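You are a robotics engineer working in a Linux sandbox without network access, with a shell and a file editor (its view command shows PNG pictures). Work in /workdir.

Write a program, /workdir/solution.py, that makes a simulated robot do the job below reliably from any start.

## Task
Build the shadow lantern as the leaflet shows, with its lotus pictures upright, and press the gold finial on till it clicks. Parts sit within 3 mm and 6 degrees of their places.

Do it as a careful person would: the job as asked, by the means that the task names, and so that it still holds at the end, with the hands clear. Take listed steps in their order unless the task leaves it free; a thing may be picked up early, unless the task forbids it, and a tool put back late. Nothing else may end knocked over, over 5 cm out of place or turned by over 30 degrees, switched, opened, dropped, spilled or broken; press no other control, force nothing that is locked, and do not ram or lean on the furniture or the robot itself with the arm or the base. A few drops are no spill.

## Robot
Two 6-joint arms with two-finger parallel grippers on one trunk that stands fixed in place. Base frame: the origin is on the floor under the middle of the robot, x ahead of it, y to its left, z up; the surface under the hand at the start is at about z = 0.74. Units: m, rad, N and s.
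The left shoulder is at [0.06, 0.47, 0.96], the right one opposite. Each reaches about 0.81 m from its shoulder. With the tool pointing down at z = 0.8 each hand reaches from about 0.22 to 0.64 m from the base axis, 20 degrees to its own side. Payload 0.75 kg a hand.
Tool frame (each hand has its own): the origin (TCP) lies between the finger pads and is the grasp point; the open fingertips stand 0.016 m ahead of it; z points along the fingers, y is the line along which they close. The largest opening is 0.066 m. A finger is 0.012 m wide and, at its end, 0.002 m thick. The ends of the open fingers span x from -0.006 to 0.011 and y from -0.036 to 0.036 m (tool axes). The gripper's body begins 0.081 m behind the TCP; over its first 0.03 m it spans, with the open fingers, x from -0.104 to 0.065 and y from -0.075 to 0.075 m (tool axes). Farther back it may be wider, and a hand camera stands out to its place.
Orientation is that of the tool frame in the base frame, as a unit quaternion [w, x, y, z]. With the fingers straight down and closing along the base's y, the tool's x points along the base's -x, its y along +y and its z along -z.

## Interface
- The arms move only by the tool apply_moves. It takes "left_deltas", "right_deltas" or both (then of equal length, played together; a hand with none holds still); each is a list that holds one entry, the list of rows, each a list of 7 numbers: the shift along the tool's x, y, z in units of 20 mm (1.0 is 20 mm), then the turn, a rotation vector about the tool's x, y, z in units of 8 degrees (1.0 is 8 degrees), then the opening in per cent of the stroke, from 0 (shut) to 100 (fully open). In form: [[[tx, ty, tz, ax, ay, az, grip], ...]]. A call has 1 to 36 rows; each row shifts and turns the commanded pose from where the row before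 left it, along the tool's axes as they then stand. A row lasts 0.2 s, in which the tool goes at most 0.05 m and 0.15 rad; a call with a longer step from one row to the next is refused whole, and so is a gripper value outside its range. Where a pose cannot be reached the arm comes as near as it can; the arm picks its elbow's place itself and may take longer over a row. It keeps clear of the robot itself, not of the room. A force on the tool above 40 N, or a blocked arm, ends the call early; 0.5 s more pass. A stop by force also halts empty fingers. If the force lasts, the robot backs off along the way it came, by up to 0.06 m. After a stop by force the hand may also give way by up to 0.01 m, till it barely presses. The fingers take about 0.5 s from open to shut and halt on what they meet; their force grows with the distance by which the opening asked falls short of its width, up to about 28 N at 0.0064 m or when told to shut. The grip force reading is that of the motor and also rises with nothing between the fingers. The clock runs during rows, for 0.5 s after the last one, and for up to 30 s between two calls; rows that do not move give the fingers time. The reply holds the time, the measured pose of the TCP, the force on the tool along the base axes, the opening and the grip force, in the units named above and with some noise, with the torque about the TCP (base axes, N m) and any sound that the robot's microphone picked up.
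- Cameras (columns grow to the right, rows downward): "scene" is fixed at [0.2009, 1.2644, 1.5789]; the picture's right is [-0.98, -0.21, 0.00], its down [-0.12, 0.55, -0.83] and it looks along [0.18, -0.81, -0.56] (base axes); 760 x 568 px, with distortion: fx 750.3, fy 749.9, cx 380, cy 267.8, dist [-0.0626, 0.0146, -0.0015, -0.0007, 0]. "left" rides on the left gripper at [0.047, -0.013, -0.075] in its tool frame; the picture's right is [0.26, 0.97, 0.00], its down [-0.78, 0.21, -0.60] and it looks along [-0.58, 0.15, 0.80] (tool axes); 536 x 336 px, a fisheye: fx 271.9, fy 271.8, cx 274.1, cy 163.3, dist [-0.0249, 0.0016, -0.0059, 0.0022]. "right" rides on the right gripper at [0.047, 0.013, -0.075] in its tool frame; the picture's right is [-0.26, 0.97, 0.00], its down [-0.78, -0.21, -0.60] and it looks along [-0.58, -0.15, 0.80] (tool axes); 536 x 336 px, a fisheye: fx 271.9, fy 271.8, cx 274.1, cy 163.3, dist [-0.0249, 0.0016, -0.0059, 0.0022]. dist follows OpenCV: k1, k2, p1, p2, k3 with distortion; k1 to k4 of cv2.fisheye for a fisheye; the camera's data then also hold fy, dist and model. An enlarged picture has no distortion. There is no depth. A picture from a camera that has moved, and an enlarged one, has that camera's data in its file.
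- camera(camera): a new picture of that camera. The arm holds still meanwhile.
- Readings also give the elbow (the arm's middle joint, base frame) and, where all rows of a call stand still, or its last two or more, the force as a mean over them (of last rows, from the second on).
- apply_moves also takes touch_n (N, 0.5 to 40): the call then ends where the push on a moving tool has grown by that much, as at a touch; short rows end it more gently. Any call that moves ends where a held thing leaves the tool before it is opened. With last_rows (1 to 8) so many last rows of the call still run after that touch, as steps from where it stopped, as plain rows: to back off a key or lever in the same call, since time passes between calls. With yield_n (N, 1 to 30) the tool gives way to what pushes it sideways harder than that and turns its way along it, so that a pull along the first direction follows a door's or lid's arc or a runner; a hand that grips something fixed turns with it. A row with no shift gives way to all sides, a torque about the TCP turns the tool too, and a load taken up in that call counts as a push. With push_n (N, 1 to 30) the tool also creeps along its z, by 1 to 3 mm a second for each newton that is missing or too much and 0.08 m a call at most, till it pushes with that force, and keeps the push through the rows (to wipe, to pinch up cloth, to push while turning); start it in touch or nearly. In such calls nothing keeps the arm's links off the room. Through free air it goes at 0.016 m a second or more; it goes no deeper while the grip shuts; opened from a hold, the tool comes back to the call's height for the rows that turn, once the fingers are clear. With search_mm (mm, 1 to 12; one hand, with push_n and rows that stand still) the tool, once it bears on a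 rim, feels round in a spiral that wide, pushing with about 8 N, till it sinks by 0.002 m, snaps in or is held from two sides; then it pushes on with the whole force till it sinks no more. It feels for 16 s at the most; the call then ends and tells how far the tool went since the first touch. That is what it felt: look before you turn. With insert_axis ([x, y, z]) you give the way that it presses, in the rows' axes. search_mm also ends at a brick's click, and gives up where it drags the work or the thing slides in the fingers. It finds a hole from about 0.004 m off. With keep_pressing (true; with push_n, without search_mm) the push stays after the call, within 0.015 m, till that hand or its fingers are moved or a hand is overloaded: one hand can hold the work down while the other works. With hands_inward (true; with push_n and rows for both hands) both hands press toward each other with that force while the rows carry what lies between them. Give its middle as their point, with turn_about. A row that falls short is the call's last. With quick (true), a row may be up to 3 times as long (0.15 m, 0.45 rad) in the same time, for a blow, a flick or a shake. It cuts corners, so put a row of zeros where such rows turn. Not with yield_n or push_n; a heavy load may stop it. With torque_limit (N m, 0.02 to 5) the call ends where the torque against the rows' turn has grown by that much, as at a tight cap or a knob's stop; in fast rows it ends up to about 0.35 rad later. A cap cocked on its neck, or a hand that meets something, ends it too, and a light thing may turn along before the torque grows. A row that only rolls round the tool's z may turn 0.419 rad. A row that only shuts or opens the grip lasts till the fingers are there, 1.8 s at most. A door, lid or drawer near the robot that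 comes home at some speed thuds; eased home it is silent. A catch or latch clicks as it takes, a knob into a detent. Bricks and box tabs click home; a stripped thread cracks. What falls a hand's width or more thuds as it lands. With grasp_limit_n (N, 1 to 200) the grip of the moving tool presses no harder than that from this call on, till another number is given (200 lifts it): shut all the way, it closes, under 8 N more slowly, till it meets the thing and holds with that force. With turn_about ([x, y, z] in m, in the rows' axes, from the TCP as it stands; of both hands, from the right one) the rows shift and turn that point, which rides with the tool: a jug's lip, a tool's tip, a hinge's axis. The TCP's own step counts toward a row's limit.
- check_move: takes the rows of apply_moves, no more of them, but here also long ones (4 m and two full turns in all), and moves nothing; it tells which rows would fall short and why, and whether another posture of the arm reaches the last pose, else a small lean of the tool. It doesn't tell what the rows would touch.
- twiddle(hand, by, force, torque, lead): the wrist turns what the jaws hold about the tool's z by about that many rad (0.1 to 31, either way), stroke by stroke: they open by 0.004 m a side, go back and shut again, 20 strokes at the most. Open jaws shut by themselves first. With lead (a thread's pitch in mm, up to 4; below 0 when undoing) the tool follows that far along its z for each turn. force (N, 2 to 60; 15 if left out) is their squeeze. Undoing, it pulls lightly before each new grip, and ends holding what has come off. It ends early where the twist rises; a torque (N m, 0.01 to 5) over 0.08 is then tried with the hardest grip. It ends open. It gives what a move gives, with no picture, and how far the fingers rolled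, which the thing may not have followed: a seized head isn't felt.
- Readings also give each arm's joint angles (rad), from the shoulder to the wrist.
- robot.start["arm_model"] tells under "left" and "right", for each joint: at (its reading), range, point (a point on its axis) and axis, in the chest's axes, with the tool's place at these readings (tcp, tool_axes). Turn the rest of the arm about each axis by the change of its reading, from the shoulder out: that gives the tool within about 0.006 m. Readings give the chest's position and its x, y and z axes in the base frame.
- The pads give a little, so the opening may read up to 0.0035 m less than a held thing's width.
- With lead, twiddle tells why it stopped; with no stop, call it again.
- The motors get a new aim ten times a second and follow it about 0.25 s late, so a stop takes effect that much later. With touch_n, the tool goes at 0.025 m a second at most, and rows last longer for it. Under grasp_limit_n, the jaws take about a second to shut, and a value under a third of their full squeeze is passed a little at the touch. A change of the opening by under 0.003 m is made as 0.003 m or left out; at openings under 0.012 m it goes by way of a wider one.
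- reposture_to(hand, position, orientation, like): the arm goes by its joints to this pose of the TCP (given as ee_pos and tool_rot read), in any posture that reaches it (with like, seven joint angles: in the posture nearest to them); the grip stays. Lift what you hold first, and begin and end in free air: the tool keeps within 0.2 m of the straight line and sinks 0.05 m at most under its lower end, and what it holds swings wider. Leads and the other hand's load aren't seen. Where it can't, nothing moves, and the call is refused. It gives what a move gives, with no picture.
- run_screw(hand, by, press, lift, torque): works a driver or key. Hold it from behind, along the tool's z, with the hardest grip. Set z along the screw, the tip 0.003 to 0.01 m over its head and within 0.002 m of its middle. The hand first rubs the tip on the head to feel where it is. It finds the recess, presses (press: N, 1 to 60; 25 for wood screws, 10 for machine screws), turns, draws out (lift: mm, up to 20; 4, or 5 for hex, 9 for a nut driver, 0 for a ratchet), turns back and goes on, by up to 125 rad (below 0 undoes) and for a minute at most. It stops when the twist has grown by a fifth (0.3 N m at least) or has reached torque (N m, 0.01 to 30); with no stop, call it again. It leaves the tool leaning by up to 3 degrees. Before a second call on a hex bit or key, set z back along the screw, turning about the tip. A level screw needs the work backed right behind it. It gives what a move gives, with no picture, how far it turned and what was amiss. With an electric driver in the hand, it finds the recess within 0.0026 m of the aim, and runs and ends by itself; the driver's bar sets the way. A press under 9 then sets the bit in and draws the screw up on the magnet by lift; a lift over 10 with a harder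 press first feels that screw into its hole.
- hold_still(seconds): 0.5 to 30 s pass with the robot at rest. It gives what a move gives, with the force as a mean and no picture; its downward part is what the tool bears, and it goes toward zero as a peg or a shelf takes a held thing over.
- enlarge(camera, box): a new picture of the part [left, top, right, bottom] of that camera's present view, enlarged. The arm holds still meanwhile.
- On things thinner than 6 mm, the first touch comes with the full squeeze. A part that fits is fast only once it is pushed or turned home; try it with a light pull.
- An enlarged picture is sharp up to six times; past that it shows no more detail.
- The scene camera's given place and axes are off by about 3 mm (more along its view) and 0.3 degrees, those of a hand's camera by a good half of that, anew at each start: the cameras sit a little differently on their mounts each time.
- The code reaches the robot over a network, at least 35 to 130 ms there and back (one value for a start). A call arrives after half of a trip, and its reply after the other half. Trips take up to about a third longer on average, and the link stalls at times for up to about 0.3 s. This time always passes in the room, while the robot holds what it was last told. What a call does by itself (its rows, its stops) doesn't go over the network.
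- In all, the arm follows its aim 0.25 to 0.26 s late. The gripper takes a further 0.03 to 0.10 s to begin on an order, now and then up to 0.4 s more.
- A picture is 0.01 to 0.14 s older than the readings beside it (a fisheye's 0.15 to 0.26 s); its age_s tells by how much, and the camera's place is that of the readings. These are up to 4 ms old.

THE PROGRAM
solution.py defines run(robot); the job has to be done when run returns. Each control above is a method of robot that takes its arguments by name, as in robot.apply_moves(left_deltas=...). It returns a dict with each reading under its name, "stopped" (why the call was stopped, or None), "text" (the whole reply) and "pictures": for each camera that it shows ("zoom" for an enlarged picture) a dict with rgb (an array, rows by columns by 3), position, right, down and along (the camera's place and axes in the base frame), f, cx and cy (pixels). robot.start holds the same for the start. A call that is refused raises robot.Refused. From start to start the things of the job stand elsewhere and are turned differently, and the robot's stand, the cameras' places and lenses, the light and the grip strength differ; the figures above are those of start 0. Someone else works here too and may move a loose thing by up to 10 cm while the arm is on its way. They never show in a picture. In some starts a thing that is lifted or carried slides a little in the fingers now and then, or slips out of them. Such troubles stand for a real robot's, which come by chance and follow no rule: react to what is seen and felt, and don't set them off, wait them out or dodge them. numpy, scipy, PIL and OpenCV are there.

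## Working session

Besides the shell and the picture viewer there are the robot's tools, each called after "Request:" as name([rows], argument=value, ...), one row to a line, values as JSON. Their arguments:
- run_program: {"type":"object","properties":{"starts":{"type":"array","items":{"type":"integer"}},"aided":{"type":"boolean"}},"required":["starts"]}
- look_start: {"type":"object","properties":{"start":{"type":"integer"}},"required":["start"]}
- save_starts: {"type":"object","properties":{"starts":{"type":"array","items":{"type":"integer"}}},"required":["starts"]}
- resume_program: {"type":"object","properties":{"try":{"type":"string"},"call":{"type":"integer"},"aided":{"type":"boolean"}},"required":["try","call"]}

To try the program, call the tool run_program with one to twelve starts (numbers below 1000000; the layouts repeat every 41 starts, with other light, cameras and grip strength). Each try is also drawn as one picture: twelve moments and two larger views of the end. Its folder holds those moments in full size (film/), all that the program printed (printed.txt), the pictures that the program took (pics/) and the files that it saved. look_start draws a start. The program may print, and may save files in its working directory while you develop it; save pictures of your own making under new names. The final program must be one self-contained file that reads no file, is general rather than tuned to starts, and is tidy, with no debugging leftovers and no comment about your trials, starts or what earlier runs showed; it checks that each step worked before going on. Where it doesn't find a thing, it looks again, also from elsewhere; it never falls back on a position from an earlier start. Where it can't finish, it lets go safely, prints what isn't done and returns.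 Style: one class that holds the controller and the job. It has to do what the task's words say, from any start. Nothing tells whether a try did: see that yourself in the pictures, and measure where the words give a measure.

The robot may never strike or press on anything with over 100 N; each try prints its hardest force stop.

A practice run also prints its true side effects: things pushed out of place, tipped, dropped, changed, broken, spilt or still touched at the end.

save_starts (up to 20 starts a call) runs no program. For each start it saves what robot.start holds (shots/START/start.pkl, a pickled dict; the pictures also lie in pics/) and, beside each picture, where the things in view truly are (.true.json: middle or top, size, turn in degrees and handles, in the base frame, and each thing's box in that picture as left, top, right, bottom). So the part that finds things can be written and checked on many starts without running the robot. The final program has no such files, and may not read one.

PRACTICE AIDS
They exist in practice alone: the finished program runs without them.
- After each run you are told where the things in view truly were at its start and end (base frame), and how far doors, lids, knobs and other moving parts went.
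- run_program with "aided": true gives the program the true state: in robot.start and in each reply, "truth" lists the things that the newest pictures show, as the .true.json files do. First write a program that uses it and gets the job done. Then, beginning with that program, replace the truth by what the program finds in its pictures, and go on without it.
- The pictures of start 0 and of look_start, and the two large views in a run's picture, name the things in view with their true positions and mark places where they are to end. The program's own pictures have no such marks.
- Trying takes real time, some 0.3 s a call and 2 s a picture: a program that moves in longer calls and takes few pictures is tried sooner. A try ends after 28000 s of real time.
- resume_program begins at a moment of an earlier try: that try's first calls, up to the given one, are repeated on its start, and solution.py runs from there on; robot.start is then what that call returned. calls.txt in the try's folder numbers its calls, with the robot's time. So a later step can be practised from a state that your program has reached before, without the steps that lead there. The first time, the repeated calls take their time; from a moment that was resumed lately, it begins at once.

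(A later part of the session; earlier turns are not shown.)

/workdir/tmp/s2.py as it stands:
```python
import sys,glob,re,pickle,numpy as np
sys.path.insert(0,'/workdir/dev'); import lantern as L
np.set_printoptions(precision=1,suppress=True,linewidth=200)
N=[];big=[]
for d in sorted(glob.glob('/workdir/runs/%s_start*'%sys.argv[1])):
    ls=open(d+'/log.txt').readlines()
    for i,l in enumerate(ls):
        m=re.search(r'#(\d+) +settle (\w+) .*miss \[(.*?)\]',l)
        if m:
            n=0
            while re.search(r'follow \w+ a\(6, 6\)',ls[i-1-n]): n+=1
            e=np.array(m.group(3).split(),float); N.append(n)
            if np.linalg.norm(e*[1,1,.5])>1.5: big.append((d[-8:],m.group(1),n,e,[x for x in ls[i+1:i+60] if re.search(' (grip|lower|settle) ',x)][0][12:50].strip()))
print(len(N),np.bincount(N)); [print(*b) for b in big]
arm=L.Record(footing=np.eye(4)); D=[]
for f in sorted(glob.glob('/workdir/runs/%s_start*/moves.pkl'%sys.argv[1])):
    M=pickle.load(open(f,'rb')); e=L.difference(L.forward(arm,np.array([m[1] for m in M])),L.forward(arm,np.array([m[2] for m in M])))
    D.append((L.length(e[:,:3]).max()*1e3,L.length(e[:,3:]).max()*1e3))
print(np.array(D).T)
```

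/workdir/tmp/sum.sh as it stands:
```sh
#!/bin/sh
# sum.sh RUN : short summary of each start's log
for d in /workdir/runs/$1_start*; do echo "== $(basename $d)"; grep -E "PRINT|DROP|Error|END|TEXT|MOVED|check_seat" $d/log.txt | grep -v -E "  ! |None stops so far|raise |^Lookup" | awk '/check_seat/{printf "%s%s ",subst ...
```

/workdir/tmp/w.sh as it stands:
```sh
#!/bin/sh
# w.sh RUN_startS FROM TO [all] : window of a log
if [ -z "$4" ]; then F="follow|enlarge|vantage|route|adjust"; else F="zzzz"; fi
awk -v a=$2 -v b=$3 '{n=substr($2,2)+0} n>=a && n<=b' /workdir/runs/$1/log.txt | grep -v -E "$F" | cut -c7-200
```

Request:
run_program(starts=[20,14,10,8,26,29,2,22,91,134,188,230], aided=true)

```text
start 20: the program ran to its end; ended at 1902 s after 833 calls; force stops 0; side effects: none; picture: runs/040_start20/film.png
truly, at the start (base frame, m): lantern base middle [0.349, 0.033, 0.799], turned -85.0 degrees; lantern post middle [0.438, 0.368, 0.827], turned -91.0 degrees; lantern post middle [0.438, 0.308, 0.827], turned -91.0 degrees; lantern post middle [0.437, 0.248, 0.827], turned -91.0 degrees; lantern post middle [0.436, 0.188, 0.827], turned -91.0 degrees; lantern roof middle [0.266, 0.428, 0.775], turned 176.0 degrees; lotus panel middle [0.381, -0.194, 0.809], turned -89.0 degrees; lotus panel middle [0.384, -0.326, 0.809], turned -89.0 degrees; lotus panel middle [0.451, -0.192, 0.809], turned -89.0 degrees; lotus panel middle [0.454, -0.324, 0.809], turned -89.0 degrees; battery tea light middle [0.428, -0.108, 0.764], turned -120.0 degrees; battery tea light middle [0.33, -0.179, 0.773], turned 92.0 degrees; shadow drum middle [0.228, -0.315, 0.778], turned -177.0 degrees; lantern finial middle [0.224, 0.094, 0.751], turned 108.0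 degrees; lantern panel board middle [0.339, -0.26, 0.753], turned -89.0 degrees; lantern post board middle [0.332, 0.279, 0.753], turned -91.0 degrees
truly, at the end (base frame, m): lantern base middle [0.35, 0.033, 0.799], turned -85.0 degrees; lantern post middle [0.41, -0.017, 0.825], turned -84.0 degrees; lantern post middle [0.399, 0.092, 0.825], turned -175.0 degrees; lantern post middle [0.3, -0.027, 0.825], turned -175.0 degrees; lantern post middle [0.29, 0.083, 0.825], turned -175.0 degrees; lantern roof middle [0.351, 0.032, 0.914], turned 95.0 degrees; lotus panel middle [0.295, 0.027, 0.827], turned -85.0 degrees; lotus panel middle [0.405, 0.037, 0.827], turned 95.0 degrees; lotus panel middle [0.345, 0.087, 0.827], turned -175.0 degrees; lotus panel middle [0.356, -0.023, 0.827], turned -175.0 degrees; battery tea light middle [0.348, 0.059, 0.771], turned 18.0 degrees; battery tea light middle [0.352, 0.006, 0.771], turned -174.0 degrees; shadow drum middle [0.35, 0.032, 0.834], turned 69.0 degrees; lantern finial middle [0.351, 0.032, 0.949], turned 144.0 degrees; lantern post board middle [0.332, 0.279, 0.753], turned -91.0 degrees
The lantern is built.

start 14: the program ran to its end; ended at 1626 s after 768 calls; force stops 0; side effects: none; picture: runs/040_start14/film.png
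truly, at the start (base frame, m): lantern base middle [0.408, 0.057, 0.799], turned -88.0 degrees; lantern post middle [0.444, 0.391, 0.827], turned -93.0 degrees; lantern post middle [0.441, 0.331, 0.827], turned -93.0 degrees; lantern post middle [0.438, 0.271, 0.827], turned -93.0 degrees; lantern post middle [0.436, 0.211, 0.827], turned -93.0 degrees; lantern roof middle [0.294, 0.446, 0.776], turned -41.0 degrees; lotus panel middle [0.394, -0.173, 0.809], turned -96.0 degrees; lotus panel middle [0.379, -0.304, 0.809], turned -96.0 degrees; lotus panel middle [0.464, -0.18, 0.809], turned -96.0 degrees; lotus panel middle [0.449, -0.312, 0.809], turned -96.0 degrees; battery tea light middle [0.221, 0.026, 0.764], turned -30.0 degrees; battery tea light middle [0.223, -0.37, 0.764], turned -20.0 degrees; shadow drum middle [0.22, -0.141, 0.778], turned -25.0 degrees; lantern finial middle [0.202, -0.055, 0.751], turned -149.0 degrees; lantern post board middle [0.335, 0.306, 0.753], turned -93.0 degrees; lantern panel board middle [0.344, -0.233, 0.753], turned -96.0 degrees
truly, at the end (base frame, m): lantern base middle [0.408, 0.056, 0.799], turned -88.0 degrees; lantern post middle [0.465, 0.002, 0.825], turned -88.0 degrees; lantern post middle [0.355, -0.001, 0.825], turned -178.0 degrees; lantern post middle [0.462, 0.112, 0.825], turned -88.0 degrees; lantern post middle [0.352, 0.109, 0.825], turned -178.0 degrees; lantern roof middle [0.409, 0.056, 0.915], turned 91.0 degrees; lotus panel middle [0.354, 0.054, 0.827], turned -88.0 degrees; lotus panel middle [0.41, 0.0, 0.827], turned 2.0 degrees; lotus panel middle [0.407, 0.111, 0.827], turned 2.0 degrees; lotus panel middle [0.463, 0.058, 0.827], turned -89.0 degrees; battery tea light middle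 [0.408, 0.083, 0.771], turned 104.0 degrees; shadow drum middle [0.408, 0.055, 0.834], turned -143.0 degrees; lantern finial middle [0.409, 0.056, 0.949], turned 94.0 degrees; lantern post board middle [0.335, 0.306, 0.753], turned -93.0 degrees
The lantern is built.

start 10: the program ran to its end; ended at 1701 s after 803 calls; force stops 0; side effects: none; picture: runs/040_start10/film.png
truly, at the start (base frame, m): lantern base middle [0.461, 0.169, 0.799], turned -91.0 degrees; lantern post middle [0.488, 0.551, 0.827], turned -88.0 degrees; lantern post middle [0.489, 0.491, 0.827], turned -88.0 degrees; lantern post middle [0.491, 0.432, 0.827], turned -88.0 degrees; lantern post middle [0.493, 0.372, 0.827], turned -88.0 degrees; lantern roof middle [0.359, 0.506, 0.776], turned -62.0 degrees; lotus panel middle [0.443, -0.024, 0.809], turned -90.0 degrees; lotus panel middle [0.443, -0.156, 0.809], turned -90.0 degrees; lotus panel middle [0.513, -0.024, 0.809], turned -90.0 degrees; lotus panel middle [0.513, -0.156, 0.809], turned -90.0 degrees; battery tea light middle [0.378, -0.251, 0.764], turned 176.0 degrees; battery tea light middle [0.401, 0.076, 0.762], turned -7.0 degrees; shadow drum middle [0.272, -0.093, 0.778], turned -156.0 degrees; lantern finial middle [0.266, 0.287, 0.751], turned -127.0 degrees; lantern post board middle [0.385, 0.459, 0.753], turned -88.0 degrees; lantern panel board middle [0.4, -0.09, 0.753], turned -90.0 degrees
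truly, at the end (base frame, m): lantern base middle [0.461, 0.168, 0.799], turned -91.0 degrees; lantern post middle [0.405, 0.114, 0.825], turned -91.0 degrees; lantern post middle [0.516, 0.112, 0.825], turned -91.0 degrees; lantern post middle [0.518, 0.222, 0.825], turned -91.0 degrees; lantern post middle [0.407, 0.224, 0.825], turned -91.0 degrees; lantern roof middle [0.462, 0.167, 0.914], turned -91.0 degrees; lotus panel middle [0.463, 0.223, 0.827], turned -1.0 degrees; lotus panel middle [0.516, 0.167, 0.827], turned -91.0 degrees; lotus panel middle [0.406, 0.168, 0.827], turned -91.0 degrees; lotus panel middle [0.461, 0.113, 0.827], turned -1.0 degrees; battery tea light middle [0.462, 0.195, 0.771], turned -161.0 degrees; lantern finial middle [0.462, 0.167, 0.949], turned 27.0 degrees; cake box leaflet middle [0.33, -0.651, 0.873], turned 0.0 degrees; lantern post board middle [0.385, 0.459, 0.753], turned -88.0 degrees
The lantern is built.

start 8: the program ran to its end; ended at 1552 s after 748 calls; force stops 0; side effects: none; picture: runs/040_start8/film.png
truly, at the start (base frame, m): lantern base middle [0.452, 0.006, 0.799], turned -102.0 degrees; lantern post middle [0.475, 0.427, 0.827], turned -91.0 degrees; lantern post middle [0.474, 0.367, 0.827], turned -91.0 degrees; lantern post middle [0.473, 0.307, 0.827], turned -91.0 degrees; lantern post middle [0.472, 0.247, 0.827], turned -91.0 degrees; lantern roof middle [0.324, 0.483, 0.775], turned -40.0 degrees; lotus panel middle [0.443, -0.174, 0.809], turned -90.0 degrees; lotus panel middle [0.443, -0.306, 0.809], turned -90.0 degrees; lotus panel middle [0.513, -0.174, 0.809], turned -90.0 degrees; lotus panel middle [0.513, -0.306, 0.809], turned -90.0 degrees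; battery tea light middle [0.595, -0.307, 0.764], turned 83.0 degrees; battery tea light middle [0.354, -0.402, 0.764], turned 4.0 degrees; shadow drum middle [0.288, -0.099, 0.776], turned -133.0 degrees; lantern finial middle [0.361, 0.132, 0.751], turned -110.0 degrees; lantern panel board middle [0.4, -0.24, 0.753], turned -90.0 degrees; lantern post board middle [0.369, 0.338, 0.753], turned -91.0 degrees
truly, at the end (base frame, m): lantern base middle [0.452, 0.006, 0.799], turned -102.0 degrees; lantern post middle [0.518, 0.048, 0.825], turned -13.0 degrees; lantern post middle [0.495, -0.06, 0.825], turned -13.0 degrees; lantern post middle [0.387, -0.036, 0.825], turned -102.0 degrees; lantern post middle [0.41, 0.071, 0.825], turned -102.0 degrees; lantern roof middle [0.452, 0.006, 0.914], turned 167.0 degrees; lotus panel middle [0.441, -0.048, 0.827], turned 168.0 degrees; lotus panel middle [0.506, -0.006, 0.827], turned 78.0 degrees; lotus panel middle [0.399, 0.017, 0.827], turned -102.0 degrees; battery tea light middle [0.447, -0.021, 0.771], turned -48.0 degrees; shadow drum middle [0.452, 0.006, 0.834], turned -173.0 degrees; lantern finial middle [0.452, 0.006, 0.949], turned 22.0 degrees; lantern post board middle [0.368, 0.338, 0.753], turned -91.0 degrees
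The lantern is built.

start 26: the program ran to its end; ended at 1696 s after 818 calls; force stops 0; side effects: none; picture: runs/040_start26/film.png
truly, at the start (base frame, m): lantern base middle [0.48, 0.18, 0.799], turned -90.0 degrees; lantern post middle [0.557, 0.498, 0.827], turned -99.0 degrees; lantern post middle [0.548, 0.439, 0.827], turned -99.0 degrees; lantern post middle [0.539, 0.379, 0.827], turned -99.0 degrees; lantern post middle [0.53, 0.32, 0.827], turned -99.0 degrees; lantern roof middle [0.412, 0.586, 0.775], turned 116.0 degrees; lotus panel middle [0.477, -0.018, 0.809], turned -90.0 degrees; lotus panel middle [0.477, -0.15, 0.809], turned -90.0 degrees; lotus panel middle [0.547, -0.017, 0.809], turned -90.0 degrees; lotus panel middle [0.547, -0.149, 0.809], turned -90.0 degrees; battery tea light middle [0.391, -0.251, 0.755], turned -176.0 degrees; battery tea light middle [0.298, -0.162, 0.773], turned 77.0 degrees; shadow drum middle [0.337, 0.167, 0.768], turned 58.0 degrees; lantern finial middle [0.293, 0.319, 0.761], turned -85.0 degrees; lantern panel board middle [0.434, -0.084, 0.753], turned -90.0 degrees; lantern post board middle [0.44, 0.425, 0.753], turned -99.0 degrees
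truly, at the end (base frame, m): lantern base middle [0.48, 0.18, 0.799], turned -90.0 degrees; lantern post middle [0.425, 0.235, 0.825], turned -90.0 degrees; lantern post middle [0.535, 0.235, 0.825], turned -90.0 degrees; lantern post middle [0.535, 0.125, 0.825], turned -90.0 degrees; lantern post middle [0.425, 0.125, 0.825], turned -90.0 degrees; lantern roof middle [0.481, 0.18, 0.915], turned 0.0 degrees; lotus panel middle [0.48, 0.234, 0.827], turned 0.0 degrees; lotus panel middle [0.535, 0.18, 0.827], turned -90.0 degrees; lotus panel middle [0.425, 0.18, 0.827], turned -90.0 degrees; lotus panel middle [0.481, 0.125, 0.827], turned 0.0 degrees; battery tea light middle [0.481, 0.206, 0.771], turned -101.0 degrees; battery tea light middle [0.48, 0.154, 0.771], turned -164.0 degrees; shadow drum middle [0.481, 0.18, 0.834], turned 73.0 degrees; lantern finial middle [0.481, 0.18, 0.949], turned 73.0 degrees; cake box leaflet middle [0.38, -0.651, 0.873], turned 0.0 degrees; lantern post board middle [0.44, 0.425, 0.753], turned -99.0 degrees
The lantern is built.

start 29: the program ran to its end; ended at 1579 s after 758 calls; force stops 0; side effects: none; picture: runs/040_start29/film.png
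truly, at the start (base frame, m): lantern base middle [0.424, -0.016, 0.799], turned -89.0 degrees; lantern post middle [0.484, 0.319, 0.827], turned -85.0 degrees; lantern post middle [0.488, 0.259, 0.827], turned -85.0 degrees; lantern post middle [0.493, 0.199, 0.827], turned -85.0 degrees; lantern post middle [0.498, 0.139, 0.827], turned -85.0 degrees; lantern roof middle [0.378, 0.361, 0.775], turned -85.0 degrees; lotus panel middle [0.443, -0.224, 0.809], turned -90.0 degrees; lotus panel middle [0.443, -0.356, 0.809], turned -90.0 degrees; lotus panel middle [0.513, -0.224, 0.809], turned -90.0 degrees; lotus panel middle [0.513, -0.356, 0.809], turned -90.0 degrees; battery tea light middle [0.256, -0.133, 0.764], turned 136.0 degrees; battery tea light middle [0.297, -0.218, 0.773], turned -109.0 degrees; shadow drum middle [0.258, -0.467, 0.768], turned 135.0 degrees; lantern finial middle [0.344, 0.222, 0.761], turned 36.0 degrees; lantern panel board middle [0.4, -0.29, 0.753], turned -90.0 degrees; lantern post board middle [0.386, 0.221, 0.753], turned -85.0 degrees
truly, at the end (base frame, m): lantern base middle [0.424, -0.016, 0.799], turned -89.0 degrees; lantern post middle [0.478, 0.04, 0.825], turned 1.0 degrees; lantern post middle [0.48, -0.07, 0.825], turned -179.0 degrees; lantern post middle [0.368, 0.037, 0.825], turned -179.0 degrees; lantern post middle [0.37, -0.073, 0.825], turned -179.0 degrees; lantern roof middle [0.423, -0.017, 0.914], turned 91.0 degrees; lotus panel middle [0.423, 0.039, 0.827], turned -179.0 degrees; lotus panel middle [0.424, -0.072, 0.827], turned -179.0 degrees; lotus panel middle [0.369, -0.018, 0.827], turned -89.0 degrees; lantern finial middle [0.423, -0.017, 0.949], turned -141.0 degrees
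Trying again, since the finial 1 has been moved.
The lantern is built.

start 2: the program ran to its end; ended at 1508 s after 715 calls; force stops 0; side effects: none; picture: runs/040_start2/film.png
truly, at the start (base frame, m): lantern base middle [0.447, 0.051, 0.799], turned -93.0 degrees; lantern post middle [0.499, 0.44, 0.827], turned -97.0 degrees; lantern post middle [0.491, 0.381, 0.827], turned -97.0 degrees; lantern post middle [0.484, 0.321, 0.827], turned -97.0 degrees; lantern post middle [0.476, 0.262, 0.827], turned -97.0 degrees; lantern roof middle [0.357, 0.494, 0.776], turned -96.0 degrees; lotus panel middle [0.428, -0.116, 0.809], turned -89.0 degrees; lotus panel middle [0.431, -0.248, 0.809], turned -89.0 degrees; lotus panel middle [0.498, -0.114, 0.809], turned -89.0 degrees; lotus panel middle [0.501, -0.246, 0.809], turned -89.0 degrees; battery tea light middle [0.36, -0.231, 0.773], turned 122.0 degrees; battery tea light middle [0.317, -0.007, 0.764], turned -158.0 degrees; shadow drum middle [0.669, -0.227, 0.768], turned -172.0 degrees; lantern finial middle [0.345, 0.241, 0.761], turned -50.0 degrees; lantern panel board middle [0.386, -0.183, 0.753], turned -89.0 degrees; lantern post board middle [0.383, 0.364, 0.753], turned -97.0 degrees
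truly, at the end (base frame, m): lantern base middle [0.447, 0.051, 0.799], turned -93.0 degrees; lantern post middle [0.499, -0.006, 0.825], turned -3.0 degrees; lantern post middle [0.505, 0.103, 0.825], turned -93.0 degrees; lantern post middle [0.389, -0.001, 0.825], turned 177.0 degrees; lantern post middle [0.394, 0.109, 0.825], turned -93.0 degrees; lantern roof middle [0.447, 0.051, 0.914], turned -3.0 degrees; lotus panel middle [0.449, 0.106, 0.827], turned -3.0 degrees; lotus panel middle [0.502, 0.049, 0.827], turned -93.0 degrees; lotus panel middle [0.392, 0.055, 0.827], turned -93.0 degrees; lotus panel middle [0.444, -0.003, 0.827], turned 177.0 degrees; battery tea light middle [0.446, 0.025, 0.771], turned -134.0 degrees; battery tea light middle [0.448, 0.079, 0.771], turned -171.0 degrees; lantern finial middle [0.447, 0.051, 0.949], turned 147.0 degrees; lantern post board middle [0.383, 0.364, 0.753], turned -97.0 degrees; cake box leaflet middle [0.33, -0.751, 0.873], turned 0.0 degrees
The lantern is built.

start 22: the program ran to its end; ended at 1473 s after 708 calls; force stops 0; side effects: none; picture: runs/040_start22/film.png
truly, at the start (base frame, m): lantern base middle [0.41, 0.146, 0.799], turned -77.0 degrees; lantern post middle [0.437, 0.484, 0.827], turned -93.0 degrees; lantern post middle [0.434, 0.424, 0.827], turned -93.0 degrees; lantern post middle [0.431, 0.364, 0.827], turned -93.0 degrees; lantern post middle [0.427, 0.304, 0.827], turned -93.0 degrees; lantern roof middle [0.309, 0.505, 0.776], turned 33.0 degrees; lotus panel middle [0.387, -0.058, 0.809], turned -88.0 degrees; lotus panel middle [0.392, -0.19, 0.809], turned -88.0 degrees; lotus panel middle [0.457, -0.056, 0.809], turned -88.0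 degrees; lotus panel middle [0.462, -0.188, 0.809], turned -88.0 degrees; battery tea light middle [0.216, 0.086, 0.764], turned -112.0 degrees; battery tea light middle [0.201, -0.036, 0.773], turned 163.0 degrees; shadow drum middle [0.283, -0.339, 0.768], turned 42.0 degrees; lantern finial middle [0.324, 0.328, 0.761], turned 92.0 degrees; shadow lantern leaflet middle [0.661, 0.129, 0.873], turned -81.0 degrees; lantern post board middle [0.327, 0.4, 0.753], turned -93.0 degrees
truly, at the end (base frame, m): lantern base middle [0.41, 0.146, 0.799], turned -77.0 degrees; lantern post middle [0.369, 0.08, 0.825], turned -167.0 degrees; lantern post middle [0.476, 0.105, 0.825], turned -167.0 degrees; lantern post middle [0.451, 0.212, 0.826], turned -167.0 degrees; lantern post middle [0.344, 0.187, 0.825], turned -167.0 degrees; lantern roof middle [0.409, 0.145, 0.915], turned -77.0 degrees; lotus panel middle [0.357, 0.133, 0.827], turned -77.0 degrees; lotus panel middle [0.422, 0.093, 0.827], turned -167.0 degrees; lotus panel middle [0.397, 0.2, 0.827], turned 13.0 degrees; lotus panel middle [0.463, 0.159, 0.827], turned -77.0 degrees; battery tea light middle [0.416, 0.12, 0.771], turned -140.0 degrees; lantern finial middle [0.409, 0.145, 0.949], turned -155.0 degrees; cake box leaflet middle [0.28, -0.701, 0.873], turned 0.0 degrees; lantern post board middle [0.327, 0.4, 0.753], turned -93.0 degrees
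The lantern is built.

start 91: the program ran to its end; ended at 1494 s after 669 calls; force stops 0; side effects: none; picture: runs/040_start91/film.png
truly, at the start (base frame, m): lantern base middle [0.511, 0.105, 0.799], turned -90.0 degrees; lantern post middle [0.548, 0.451, 0.827], turned -93.0 degrees; lantern post middle [0.545, 0.392, 0.827], turned -93.0 degrees; lantern post middle [0.542, 0.332, 0.827], turned -93.0 degrees; lantern post middle [0.539, 0.272, 0.827], turned -93.0 degrees; lantern roof middle [0.392, 0.513, 0.775], turned -176.0 degrees; lotus panel middle [0.493, -0.124, 0.809], turned -90.0 degrees; lotus panel middle [0.493, -0.256, 0.809], turned -90.0 degrees; lotus panel middle [0.563, -0.124, 0.809], turned -90.0 degrees; lotus panel middle [0.563, -0.256, 0.809], turned -90.0 degrees; battery tea light middle [0.522, -0.032, 0.764], turned 49.0 degrees; battery tea light middle [0.51, -0.368, 0.764], turned -77.0 degrees; shadow drum middle [0.318, 0.095, 0.768], turned 65.0 degrees; lantern finial middle [0.438, 0.275, 0.761], turned 67.0 degrees; lantern panel board middle [0.45, -0.19, 0.753], turned -90.0 degrees; lantern post board middle [0.439, 0.367, 0.753], turned -93.0 degrees
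truly, at the end (base frame, m): lantern base middle [0.511, 0.105, 0.799], turned -90.0 degrees; lantern post middle [0.566, 0.051, 0.825], turned 0.0 degrees; lantern post middle [0.536, 0.139, 0.776], turned -118.0 degrees; lantern post middle [0.542, 0.332, 0.827], turned -93.0 degrees; lantern post middle [0.539, 0.272, 0.827], turned -93.0 degrees; lantern roof middle [0.392, 0.513, 0.775], turned -176.0 degrees; lotus panel middle [0.493, -0.124, 0.809], turned -90.0 degrees; lotus panel middle [0.493, -0.256, 0.809], turned -90.0 degrees; lotus panel middle [0.563, -0.124, 0.809], turned -90.0 degrees; lotus panel middle [0.563, -0.256, 0.809], turned -90.0 degrees; battery tea light middle [0.51, 0.131, 0.771], turned 36.0 degrees; battery tea light middle [0.511, 0.077, 0.771], turned -122.0 degrees; shadow drum middle [0.512, 0.105, 0.834], turned 38.0 degrees; lantern finial middle [0.438, 0.275, 0.761], turned 67.0 degrees; cake box leaflet middle [0.38, -0.751, 0.873], turned 0.0 degrees; lantern post board middle [0.439, 0.367, 0.753], turned -93.0 degrees
Trying again, since the right arm was halted: the tea light 1 has slipped out.
Trying again, since the left arm was halted: the post 2 has slipped out.
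Trying again, since there is no way to bring the post 2 to its place.
Trying again, since there is no way to bring the post 2 to its place.
Trying again, since there is no way to bring the post 2 to its place.
Trying again, since there is no way to bring the post 2 to its place.
Trying again, since there is no way to bring the post 2 to its place.
Trying again, since there is no way to bring the post 2 to its place.
Trying again, since there is no way to bring the post 2 to its place.
Trying again, since there is no way to bring the post 2 to its place.
Trying again, since there is no way to bring the post 2 to its place.
Trying again, since there is no way to bring the post 2 to its place.
Trying again, since there is no way to bring the post 2 to its place.
Giving up, since the post 2 could not be put in its place.
Not in place: post, post, post, panel, panel, panel, panel, roof, finial.

start 134: the program ran to its end; ended at 1295 s after 580 calls; force stops 0; side effects: none; picture: runs/040_start134/film.png
truly, at the start (base frame, m): lantern base middle [0.437, -0.001, 0.799], turned -93.0 degrees; lantern post middle [0.491, 0.393, 0.827], turned -89.0 degrees; lantern post middle [0.493, 0.333, 0.827], turned -89.0 degrees; lantern post middle [0.494, 0.273, 0.827], turned -89.0 degrees; lantern post middle [0.495, 0.213, 0.827], turned -89.0 degrees; lantern roof middle [0.369, 0.426, 0.776], turned -16.0 degrees; lotus panel middle [0.442, -0.19, 0.809], turned -94.0 degrees; lotus panel middle [0.432, -0.322, 0.809], turned -94.0 degrees; lotus panel middle [0.512, -0.196, 0.809], turned -94.0 degrees; lotus panel middle [0.502, -0.327, 0.809], turned -94.0 degrees; battery tea light middle [0.332, -0.416, 0.755], turned -7.0 degrees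; battery tea light middle [0.244, -0.066, 0.755], turned 14.0 degrees; shadow drum middle [0.372, -0.156, 0.778], turned 95.0 degrees; lantern finial middle [0.253, 0.131, 0.751], turned -20.0 degrees; lantern panel board middle [0.394, -0.253, 0.753], turned -94.0 degrees; lantern post board middle [0.388, 0.301, 0.753], turned -89.0 degrees
truly, at the end (base frame, m): lantern base middle [0.437, -0.001, 0.799], turned -93.0 degrees; lantern post middle [0.491, 0.393, 0.827], turned -89.0 degrees; lantern post middle [0.493, 0.333, 0.827], turned -89.0 degrees; lantern post middle [0.494, 0.273, 0.827], turned -89.0 degrees; lantern post middle [0.495, 0.213, 0.827], turned -89.0 degrees; lantern roof middle [0.369, 0.426, 0.776], turned -16.0 degrees; lotus panel middle [0.442, -0.19, 0.809], turned -94.0 degrees; lotus panel middle [0.432, -0.322, 0.809], turned -94.0 degrees; lotus panel middle [0.512, -0.196, 0.809], turned -94.0 degrees; lotus panel middle [0.502, -0.327, 0.809], turned -94.0 degrees; battery tea light middle [0.438, 0.027, 0.772], turned 75.0 degrees; battery tea light middle [0.435, -0.028, 0.772], turned 74.0 degrees; shadow drum middle [0.212, 0.094, 0.768], turned -66.0 degrees; lantern finial middle [0.253, 0.131, 0.751], turned -20.0 degrees; lantern post board middle [0.388, 0.301, 0.753], turned -89.0 degrees
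Trying again, since the right arm was halted: the drum 1 has slipped out.
Trying again, since there is no way to bring the drum 1 to its place.
Trying again, since there is no way to bring the drum 1 to its place.
Trying again, since there is no way to bring the drum 1 to its place.
Trying again, since there is no way to bring the drum 1 to its place.
Trying again, since there is no way to bring the drum 1 to its place.
Trying again, since there is no way to bring the drum 1 to its place.
Trying again, since there is no way to bring the drum 1 to its place.
Trying again, since there is no way to bring the drum 1 to its place.
Trying again, since there is no way to bring the drum 1 to its place.
Trying again, since there is no way to bring the drum 1 to its place.
Trying again, since there is no way to bring the drum 1 to its place.
Giving up, since the drum 1 could not be put in its place.
Not in place: drum, post, post, post, post, panel, panel, panel, panel, roof, finial.

start 188: the program ran to its end; ended at 1252 s after 569 calls; force stops 0; side effects: none; picture: runs/040_start188/film.png
truly, at the start (base frame, m): lantern base middle [0.479, 0.061, 0.799], turned -88.0 degrees; lantern post middle [0.544, 0.426, 0.827], turned -87.0 degrees; lantern post middle [0.548, 0.366, 0.827], turned -87.0 degrees; lantern post middle [0.552, 0.306, 0.827], turned -87.0 degrees; lantern post middle [0.555, 0.246, 0.827], turned -87.0 degrees; lantern roof middle [0.377, 0.445, 0.776], turned 33.0 degrees; lotus panel middle [0.497, -0.214, 0.809], turned -91.0 degrees; lotus panel middle [0.496, -0.346, 0.809], turned -91.0 degrees; lotus panel middle [0.567, -0.214, 0.809], turned -91.0 degrees; lotus panel middle [0.566, -0.346, 0.809], turned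 -91.0 degrees; battery tea light middle [0.315, -0.243, 0.773], turned 171.0 degrees; battery tea light middle [0.404, -0.387, 0.773], turned -180.0 degrees; shadow drum middle [0.326, -0.322, 0.778], turned 51.0 degrees; lantern finial middle [0.369, 0.087, 0.751], turned -40.0 degrees; lantern panel board middle [0.453, -0.279, 0.753], turned -91.0 degrees; lantern post board middle [0.445, 0.329, 0.753], turned -87.0 degrees
truly, at the end (base frame, m): lantern base middle [0.479, 0.061, 0.799], turned -88.0 degrees; lantern post middle [0.535, 0.008, 0.825], turned -88.0 degrees; lantern post middle [0.426, 0.004, 0.825], turned -178.0 degrees; lantern post middle [0.531, 0.118, 0.825], turned -89.0 degrees; lantern post middle [0.484, 0.253, 0.758], turned -9.0 degrees; lantern roof middle [0.377, 0.445, 0.776], turned 33.0 degrees; lotus panel middle [0.497, -0.214, 0.809], turned -91.0 degrees; lotus panel middle [0.496, -0.346, 0.809], turned -91.0 degrees; lotus panel middle [0.567, -0.214, 0.809], turned -91.0 degrees; lotus panel middle [0.566, -0.346, 0.809], turned -91.0 degrees; battery tea light middle [0.48, 0.034, 0.772], turned 5.0 degrees; battery tea light middle [0.477, 0.089, 0.772], turned -58.0 degrees; shadow drum middle [0.478, 0.062, 0.834], turned -110.0 degrees; lantern finial middle [0.339, 0.259, 0.761], turned 60.0 degrees
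Trying again, since the tea light 1 has been moved.
Trying again, since the left arm was halted: the post 4 has slipped out.
Trying again, since there is no way to bring the post 4 to its place.
Trying again, since there is no way to bring the post 4 to its place.
Trying again, since there is no way to bring the post 4 to its place.
Trying again, since there is no way to bring the post 4 to its place.
Trying again, since there is no way to bring the post 4 to its place.
Trying again, since there is no way to bring the post 4 to its place.
Trying again, since there is no way to bring the post 4 to its place.
Trying again, since there is no way to bring the post 4 to its place.
Trying again, since there is no way to bring the post 4 to its place.
Trying again, since there is no way to bring the post 4 to its place.
Trying again, since there is no way to bring the post 4 to its place.
Giving up, since the post 4 could not be put in its place.
Not in place: post, panel, panel, panel, panel, roof, finial.

start 230: the program ran to its end; ended at 1769 s after 818 calls; force stops 0; side effects: none; picture: runs/040_start230/film.png
truly, at the start (base frame, m): lantern base middle [0.372, 0.121, 0.799], turned -99.0 degrees; lantern post middle [0.452, 0.519, 0.827], turned -94.0 degrees; lantern post middle [0.447, 0.459, 0.827], turned -94.0 degrees; lantern post middle [0.443, 0.399, 0.827], turned -94.0 degrees; lantern post middle [0.439, 0.339, 0.827], turned -94.0 degrees; lantern roof middle [0.282, 0.516, 0.776], turned 28.0 degrees; lotus panel middle [0.385, -0.082, 0.809], turned -97.0 degrees; lotus panel middle [0.369, -0.213, 0.809], turned -97.0 degrees; lotus panel middle [0.454, -0.09, 0.809], turned -97.0 degrees; lotus panel middle [0.439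, -0.221, 0.809], turned -97.0 degrees; battery tea light middle [0.43, -0.007, 0.764], turned -176.0 degrees; battery tea light middle [0.333, -0.023, 0.773], turned -130.0 degrees; shadow drum middle [0.642, -0.177, 0.768], turned 35.0 degrees; lantern finial middle [0.528, 0.503, 0.751], turned 74.0 degrees; lantern panel board middle [0.334, -0.143, 0.753], turned -97.0 degrees; shadow lantern leaflet middle [0.648, 0.123, 0.873], turned -95.0 degrees
truly, at the end (base frame, m): lantern base middle [0.372, 0.122, 0.799], turned -99.0 degrees; lantern post middle [0.309, 0.076, 0.825], turned 171.0 degrees; lantern post middle [0.418, 0.059, 0.825], turned -99.0 degrees; lantern post middle [0.435, 0.167, 0.825], turned -9.0 degrees; lantern post middle [0.326, 0.184, 0.825], turned -100.0 degrees; lantern roof middle [0.282, 0.516, 0.776], turned 28.0 degrees; lotus panel middle [0.38, 0.175, 0.827], turned -9.0 degrees; lotus panel middle [0.427, 0.113, 0.827], turned -99.0 degrees; lotus panel middle [0.232, 0.044, 0.748], turned -179.0 degrees; lotus panel middle [0.363, 0.068, 0.827], turned -9.0 degrees; battery tea light middle [0.377, 0.148, 0.772], turned 145.0 degrees; battery tea light middle [0.368, 0.095, 0.772], turned 2.0 degrees; shadow drum middle [0.372, 0.122, 0.834], turned 70.0 degrees; lantern finial middle [0.528, 0.503, 0.751], turned 74.0 degrees; cake box leaflet middle [0.28, -0.701, 0.873], turned 0.0 degrees; lantern post board middle [0.34, 0.437, 0.753], turned -94.0 degrees
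Trying again, since the post 3 has been moved.
Trying again, since the right arm was halted: the panel 2 has slipped out.
Trying again, since there is no way to bring the panel 2 to its place.
Trying again, since there is no way to bring the panel 2 to its place.
Trying again, since there is no way to bring the panel 2 to its place.
Trying again, since there is no way to bring the panel 2 to its place.
Trying again, since there is no way to bring the panel 2 to its place.
Trying again, since there is no way to bring the panel 2 to its place.
Trying again, since there is no way to bring the panel 2 to its place.
Trying again, since there is no way to bring the panel 2 to its place.
Trying again, since there is no way to bring the panel 2 to its place.
Trying again, since there is no way to bring the panel 2 to its place.
Trying again, since there is no way to bring the panel 2 to its place.
Giving up, since the panel 2 could not be put in its place.
Not in place: panel, roof, finial.
```

```bash
cd /workdir; tmp/sum.sh 040 | grep -v "no way to" | cut -c1-140; cd tmp; OMP_NUM_THREADS=1 python3 s2.py 040; OMP_NUM_THREADS=1 python3 m4.py 040 | head -16
```

```text
== 040_start10
te te dr po po po po pa pa pa pa po po po po ro 
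 2341 #791     TEXT apply_moves None heard: snap
fi 
 2363 #803 PRINT The lantern is built.
 2363 #803 END {'calls': 803, 'views': 232, 'robot_s': 2073.9657785892487} cpu 156 rss 227
== 040_start134
te te 
  652 #247   DROP drum 1 7 14 [ 394.8 -113.6  927.4]
  658 #248   TEXT apply_moves None heard: thud
  659 #250  PRINT Trying again, since the right arm was halted: the drum 1 has slipped out.
 1449 #575 ! install LookupError the drum 1 could not be put in its place
 1449 #575 PRINT Giving up, since the drum 1 could not be put in its place.
 1456 #580 PRINT Not in place: drum, post, post, post, post, panel, panel, panel, panel, roof, finial.
 1456 #580 END {'calls': 580, 'views': 224, 'robot_s': 1218.3568329811096} cpu 126 rss 329
== 040_start14
te te dr po po po po pa pa pa pa po po po po ro 
 2269 #756     TEXT apply_moves None heard: snap
fi 
 2293 #768 PRINT The lantern is built.
 2293 #768 END {'calls': 768, 'views': 217, 'robot_s': 2004.7590098381042} cpu 159 rss 229
== 040_start188
te 
  403 #141  PRINT Trying again, since the tea light 1 has been moved.
te dr po po po 
 1108 #409   DROP post 4 6 15 [498.9 177.3 902.7]
 1111 #410   TEXT apply_moves None heard: thud
 1113 #412  PRINT Trying again, since the left arm was halted: the post 4 has slipped out.
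 1479 #564 ! install LookupError the post 4 could not be put in its place
 1479 #564 PRINT Giving up, since the post 4 could not be put in its place.
 1485 #569 PRINT Not in place: post, panel, panel, panel, panel, roof, finial.
 1485 #569 END {'calls': 569, 'views': 183, 'robot_s': 1248.591505765915} cpu 129 rss 256
== 040_start2
te te dr po po po po pa pa pa pa po po po po ro 
 2061 #703     TEXT apply_moves None heard: snap
fi 
 2083 #715 PRINT The lantern is built.
 2083 #715 END {'calls': 715, 'views': 211, 'robot_s': 1806.4411566257477} cpu 148 rss 226
== 040_start20
te te dr po po po po pa pa pa pa po po po po ro 
 3003 #821     TEXT apply_moves None heard: snap
fi 
 3024 #833 PRINT The lantern is built.
 3024 #833 END {'calls': 833, 'views': 266, 'robot_s': 2408.7453515529633} cpu 392 rss 282
== 040_start22
te te dr po po po po pa pa pa pa po po po po ro 
 2049 #696     TEXT apply_moves None heard: snap
fi 
 2072 #708 PRINT The lantern is built.
 2072 #708 END {'calls': 708, 'views': 208, 'robot_s': 1815.686533689499} cpu 141 rss 227
== 040_start230
te te dr po 
  791 #283  PRINT Trying again, since the post 3 has been moved.
po po po pa pa pa 
 2021 #663   DROP panel 2 10 17 [ 389.6   65.9 1091.4]
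 2024 #664   TEXT apply_moves None heard: thud, thud
 2025 #666  PRINT Trying again, since the right arm was halted: the panel 2 has slipped out.
 2447 #813 ! install LookupError the panel 2 could not be put in its place
 2447 #813 PRINT Giving up, since the panel 2 could not be put in its place.
 2455 #818 PRINT Not in place: panel, roof, finial.
 2455 #818 END {'calls': 818, 'views': 231, 'robot_s': 2070.8038392066956} cpu 220 rss 238
== 040_start26
te te dr po po po po pa pa pa pa po po po po ro 
 2320 #799     TEXT apply_moves None heard: snap
fi 
 2359 #818 PRINT The lantern is built.
 2359 #818 END {'calls': 818, 'views': 237, 'robot_s': 2075.0068480968475} cpu 149 rss 240
== 040_start29
te te dr po po po po pa pa pa pa po po po po ro 
 1963 #670  PRINT Trying again, since the finial 1 has been moved.
 2256 #746     TEXT apply_moves None heard: snap
fi 
 2279 #758 PRINT The lantern is built.
 2279 #758 END {'calls': 758, 'views': 232, 'robot_s': 1961.3004956245422} cpu 166 rss 227
== 040_start8
te te dr po po po po pa pa pa pa po po po po ro 
 2158 #736     TEXT apply_moves None heard: snap
fi 
 2180 #748 PRINT The lantern is built.
 2181 #748 END {'calls': 748, 'views': 220, 'robot_s': 1868.821011543274} cpu 161 rss 226
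== 040_start91
  316 #114   DROP tea light 1 13 28 [ 636.  -366.1  992.7]
  318 #115   TEXT apply_moves None heard: thud
  320 #117  PRINT Trying again, since the right arm was halted: the tea light 1 has slipped out.
te te dr po 
  804 #321   DROP post 2 19 26 [585.7 208.8 954. ]
  807 #322   TEXT apply_moves None heard: thud
  809 #324  PRINT Trying again, since the left arm was halted: the post 2 has slipped out.
 1688 #664 ! install LookupError the post 2 could not be put in its place
 1688 #664 PRINT Giving up, since the post 2 could not be put in its place.
 1698 #669 PRINT Not in place: post, post, post, panel, panel, panel, panel, roof, finial.
 1698 #669 END {'calls': 669, 'views': 252, 'robot_s': 1403.4584040641785} cpu 166 rss 247
429 [  0 171 162  56  22   5   7   4   2]
[[36.9 31.6 36.5 37.7 39.  32.6 39.  39.4 38.1 33.2 38.2 36.9]
 [73.4 58.5 65.8 62.8 65.8 59.9 60.8 61.6 61.4 70.3 76.9 61.9]]
start10l   |  -0.2   4.2 2.0 |  -1.5  12.2 3.7 |   1.9   8.3 5.1 |   0.1   1.8 2.9 |  -0.1   1.3 4.2 |  -0.2   5.2 4.3
start10r   |   0.8   6.0 2.7 |  -2.1  11.9 3.2 |   0.4   6.1 5.3 |  -0.6   2.4 3.8 |   0.4   0.9 3.7 |   0.5   4.2 4.8
start134l  |   0.5   4.8 2.3 |  -1.6  11.6 2.8 |   1.1   8.5 3.0 |  -0.1   1.1 2.5 |  -0.7   1.3 2.9 |  -0.1   5.8 3.8
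start134r  |  -0.1   5.8 2.1 |  -1.2  11.7 3.3 |   0.4   6.5 3.9 |  -0.4   1.6 3.2 |   0.2   1.2 3.4 |   0.3   4.9 4.0
start14l   |   0.6   5.1 4.0 |  -0.3  10.9 4.0 |   1.1   8.5 6.0 |   0.4   1.5 4.0 |  -0.1   0.8 4.2 |  -0.3   4.7 5.1
start14r   |   0.2   6.1 4.0 |  -1.3  11.6 5.2 |   1.3   7.0 8.2 |  -0.2   2.2 3.5 |  -0.2   1.5 4.1 |   0.3   5.5 5.6
start188l  |  -0.2   5.0 1.8 |  -1.6  12.1 2.8 |   0.8   7.2 5.1 |   0.1   2.2 2.5 |   0.2   0.3 3.9 |   0.3   3.8 3.7
start188r  |   0.5   4.2 3.2 |  -1.8  11.0 3.1 |  -0.1   6.1 5.2 |  -0.4   2.2 3.1 |   0.2   1.0 4.2 |   0.9   6.2 4.3
start2l    |   0.4   4.0 1.9 |  -1.8  11.7 2.9 |   2.0   7.8 3.9 |   0.0   2.2 3.1 |  -1.0   1.9 3.7 |   0.7   6.0 3.5
start2r    |  -0.2   5.5 2.3 |  -1.8  12.1 2.9 |   1.9   8.1 4.4 |   0.2   1.8 3.6 |  -0.4   2.0 3.8 |  -0.6   4.5 4.1
start20l   |  -0.0   5.4 2.4 |  -1.0  10.5 3.4 |   1.1   7.6 3.9 |   0.2   2.5 3.7 |  -0.4   1.6 3.5 |  -0.7   6.3 4.6
start20r   |  -0.0   6.4 3.1 |  -1.6  10.9 3.2 |   0.6   6.8 5.2 |  -0.2   2.4 3.8 |   0.3   1.4 3.9 |  -0.0   6.3 4.3
start22l   |  -0.7   5.8 2.7 |  -0.8  11.8 3.9 |   1.3   7.5 4.2 |   0.4   2.2 2.7 |  -0.2   1.9 3.5 |   0.2   5.2 3.8
start22r   |  -0.4   5.6 3.2 |  -2.7  11.5 3.2 |   1.4   7.4 5.4 |   0.1   2.5 3.7 |  -0.6   1.2 3.4 |   0.1   6.0 4.5
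start230l  |   0.1   4.7 3.0 |  -1.6  11.8 4.0 |   1.9   9.0 5.1 |   0.3   2.1 2.6 |  -0.2   1.9 3.8 |   0.8   4.4 4.2
start230r  |   0.6   4.7 4.4 |  -1.4  13.2 4.4 |  -0.4   7.0 7.8 |  -0.2   1.5 4.6 |   1.1   1.5 3.9 |   0.3   4.7 6.1
```

```bash
cd /workdir && for s in 91 134 188 230; do echo == $s; n=$(grep DROP runs/040_start$s/log.txt | tail -1 | awk '{print substr($2,2)}'); tmp/w.sh 040_start$s $n $((n+62)) | grep -v -E "locate |agree" | cut -c1-170 | awk '/PRINT.*no way/{c++} c<1'; done
```

```text
== 91
#321   DROP post 2 19 26 [585.7 208.8 954. ]
#322   TEXT apply_moves None heard: thud
#324    synchronise left -> None aim-read [  0.6 -10.  -16.1  -2.2  -3.4   7. ] 
#324  ! place RuntimeError the left arm was halted: the post 2 has slipped out
#324  PRINT Trying again, since the left arm was halted: the post 2 has slipped out.
#324  > recover
#334  > search post 2
#349   examine post 2 list45 -> True [540.  102.9 775.8] ax[-5.  57.1] mine-true [-2.8 41.1 -0.1] tilt 90 cpu 6.3
#349  > pick post 2 post
#349   pick_options post 2 -> rec 28 holds [inf inf] 
#349   ! plan RuntimeError there is no way to bring the post 2 to its place
#349  ! pick RuntimeError there is no way to bring the post 2 to its place
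== 134
#247   DROP drum 1 7 14 [ 394.8 -113.6  927.4]
#248   TEXT apply_moves None heard: thud
#250    synchronise right -> None aim-read [ -1.4  -9.4 -14.5  -2.7  -1.2   1.8] 
#250  ! place RuntimeError the right arm was halted: the drum 1 has slipped out
#250  PRINT Trying again, since the right arm was halted: the drum 1 has slipped out.
#250  > recover
#260  > search drum 1
#270   examine drum 1 list37 -> False [ 474. -204.  750.] ax[0. 0.] mine-true [ 262. -298.   10.] tilt 90 cpu 1.4
#270   > take_stock
#270    > overview
#303    overview -> list20  cpu 2.6
#307    examine drum 1 list37 -> False [ 474. -224.  750.] ax[0. 0.] mine-true [ 262. -318.   10.] tilt 90 cpu 2.0
== 188
#409   DROP post 4 6 15 [498.9 177.3 902.7]
#410   TEXT apply_moves None heard: thud
#412    synchronise left -> None aim-read [  0.4  -7.4 -20.8   0.1   1.5  -0.9] 
#412  ! place RuntimeError the left arm was halted: the post 4 has slipped out
#412  PRINT Trying again, since the left arm was halted: the post 4 has slipped out.
#412  > recover
#422  > search post 4
#436   examine post 4 list45 -> False [474.  265.5 775. ] ax[  0.  -57.3] mine-true [-10. -65.  17.] tilt 90 cpu 5.9
#440   examine post 4 list45 -> True [475.6 200.4 757.8] ax[ 8.7 56.6] mine-true [ 3.4 24.  -0.3] tilt 90 cpu 1.9
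#440  > pick post 4 post
#440   pick_options post 4 -> rec 28 holds [inf inf] 
#440   ! plan RuntimeError there is no way to bring the post 4 to its place
#440  ! pick RuntimeError there is no way to bring the post 4 to its place
== 230
#663   DROP panel 2 10 17 [ 389.6   65.9 1091.4]
#664   TEXT apply_moves None heard: thud, thud
#666    synchronise right -> None aim-read [  0.8  -5.5 -24.8   4.6   1.2   5.2] 
#666  ! place RuntimeError the right arm was halted: the panel 2 has slipped out
#666  PRINT Trying again, since the right arm was halted: the panel 2 has slipped out.
#666  > recover
#678  > search panel 2
#689   examine panel 2 list45 -> True [230.5 -14.7 752.4] ax[-0.3 57. ] mine-true [-1.7  0.2 -1.7] tilt 96 cpu 1.8
#689  > pick panel 2 panel
#689   pick_options panel 2 -> rec 46 holds [inf inf] 
#689   ! plan RuntimeError there is no way to bring the panel 2 to its place
#689  ! pick RuntimeError there is no way to bring the panel 2 to its place
```

```bash
cd /workdir && for d in runs/040_start* runs/037_start*; do echo -n "$(basename $d) ov$(grep -c '> overview' $d/log.txt) exF$(grep -c 'examine.*False' $d/log.txt) gs$(grep -c 'gather_s' $d/log.txt); "; done; echo; tmp/w.sh 040_start20 0 215 | grep -v -E "locate |agree|synch" | cut -c1-150 | head -60
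```

```text
040_start10 ov1 exF0 gs3; 040_start134 ov4 exF16 gs3; 040_start14 ov1 exF0 gs3; 040_start188 ov1 exF2 gs3; 040_start2 ov1 exF0 gs3; 040_start20 ov2 exF5 gs3; 040_start22 ov1 exF0 gs3; 040_start230 ov1 exF0 gs3; 040_start26 ov1 exF0 gs3; 040_start29 ov1 exF1 gs3; 040_start8 ov1 exF2 gs3; 040_start91 ov3 exF9 gs3; 037_start10 ov1 exF0 gs3; 037_start13 ov1 exF0 gs3; 037_start14 ov1 exF0 gs3; 037_start16 ov1 exF0 gs3; 037_start17 ov1 exF0 gs3; 037_start19 ov1 exF0 gs3; 037_start20 ov1 exF0 gs3; 037_start21 ov1 exF0 gs3; 037_start23 ov1 exF1 gs3; 037_start7 ov1 exF0 gs3; 
#2   > calibrate
#19   gather_sightings left dict -> True  cpu 4.2
#39   gather_sightings right dict -> True  cpu 7.8
#42   gather_sightings left dict -> True  cpu 1.0
#42  CHECKPOINT 
#42  calibrate -> None TRUE [([0.349, 0.033, 0.799], -85.0)] cpu 13.1
#42  > take_stock
#42   > overview
#73   overview -> list20  cpu 2.0
#73   find_leaflet list20 -> None leaflet[639.3  27.6 742.5] ax[-0.1 -0.1] 
#73   find_board list20 post -> None [('post board', '[338.  281.1 738.6] ax[-0. -0.]')] cpu 5.8
#73   find_board list20 panel -> None [('panel board', '[ 349.  -259.4  737.8] ax[ 0.1 -0.1]')] cpu 4.1
#78   examine roof 1 list15 -> True [270.9 426.5 748.5] ax[0.  6.2] mine-true [ 4.9  1.4 -0.2] tilt 6 cpu 1.0
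#83   examine drum 1 list37 -> False [ 238. -316.  750.] ax[0. 0.] mine-true [-23.  40.   0.] tilt 0 cpu 1.5
#87   examine drum 1 list37 -> False [ 586. -580.  740.] ax[0. 0.] mine-true [ 325. -224.  -10.] tilt 0 cpu 1.5
#91   examine drum 1 list37 -> False [ 774. -580.  740.] ax[0. 0.] mine-true [ 513. -224.  -10.] tilt 0 cpu 1.4
#95   examine drum 1 list37 -> False [ 654. -580.  740.] ax[0. 0.] mine-true [ 393. -224.  -10.] tilt 0 cpu 1.5
#103  examine drum 1 list37 -> False [ 558. -140.  740.] ax[0. 0.] mine-true [297. 216. -10.] tilt 0 cpu 4.7
#108  examine tea light 1 list25 -> True [ 436.6 -105.6  740.6] ax[-0.  0.] mine-true [8.6 2.4 0.1] tilt 0 cpu 2.6
#112  examine tea light 2 list25 -> True [ 338.  -177.5  750.2] ax[-0.1  0.1] mine-true [8.  1.5 0.7] tilt 0 cpu 1.6
#121  examine finial 1 list25 -> True [215.3  88.8 750. ] ax[54.4 18.1] mine-true [ 7.5  0.2 -0.9] tilt 90 cpu 3.9
#121  > overview
#152  overview -> list20  cpu 2.4
#156  examine drum 1 list37 -> True [ 270.4 -354.7  750.5] ax[-0.  -0.5] mine-true [9.3 1.1 0.5] tilt 0 cpu 1.4
#156 CHECKPOINT 
#156 take_stock -> None  cpu 36.5
#156 > install tea light
#160  examine tea light 2 list5 -> True [ 338.  -177.8  750.7] ax[-0.1 -0.1] mine-true [7.9 1.2 1.2] tilt 0 cpu 0.8
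#160  is_screened tea light 2 panel board -> False  
#160  > pick tea light 2 tea light
#160   plan tea light 2 tea light -> rec cost 1.3 right tea light tool z [0.04, 0.26, -0.97] 
#164   still_there right tea light 2 -> True  
#166   settle right T[ 338.2 -177.3  816. ] -> None miss [-0.4  0.8  0.3] 
#168   settle right T[ 338.2 -177.3  786. ] -> None miss [ 0.1 -1.  -0.1] 
#170   grip right tea light 2 -> None w 28.5 [ 9.9  1.2 33.7] ax[-14.9  -0.2] 
#172  plan tea light 2 tea light -> rec cost 1.0 right tea light tool z [0.05, 0.26, -0.97] 
#172  > place right rec
#179   sight_load right tea light -> True inhand [10.   0.2 34.2] ax[-15.6   0.1] rel [-0.6 -1.4 35.8] ax[-0.7  0.2] base [356.4  34.7 740. ]  yaw -84
#182   settle right T[359.3   8.1 808.1] -> None miss [ 0.1 -0.3  0.5] 
#184   lower right T[359.3   8.1 794.1] -> True  
#186   sight_load right tea light -> True inhand [ 9.9 -0.1 34.2] ax[-16.4   0.9] rel [ 1.1  0.9 11.7] ax[-1.1 -0.6] base [356.4  34.5 740. ]  yaw -84
#187   release right -> None w 46.5  
#191  check_seat tea light 2 tea light -> True TRUEREL[27.2  0.6 32. ] mine-true [ 7.   1.6 -1. ] tilt 0 
#191 CHECKPOINT 
#191 install -> None  cpu 5.7
#191 > install tea light
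#197  examine tea light 1 list5 -> True [ 436.6 -105.5  740.4] ax[0.  0.2] mine-true [ 8.6  2.5 -0.1] tilt 0 cpu 1.2
#197  is_screened tea light 1 panel board -> False  
#197  > pick tea light 1 tea light
#197   plan tea light 1 tea light -> rec cost 2.7 right tea light tool z [-0.07, 0.7, -0.71] 
#201   still_there right tea light 1 -> True  
#204   settle right T[ 432.7 -101.3  806.5] -> None miss [ 0.5 -0.9 -0.5] 
#207   settle right T[ 432.6 -101.3  774.5] -> None miss [ 0.6 -0.   0.7] 
#209   grip right tea light 1 -> None w 28.5 [21.5 -0.2 27.4] ax[-40.4   0.1] 
#211  plan tea light 1 tea light -> rec cost 1.7 right tea light tool z [-0.07, 0.7, -0.71] 
#211  > place right rec
```

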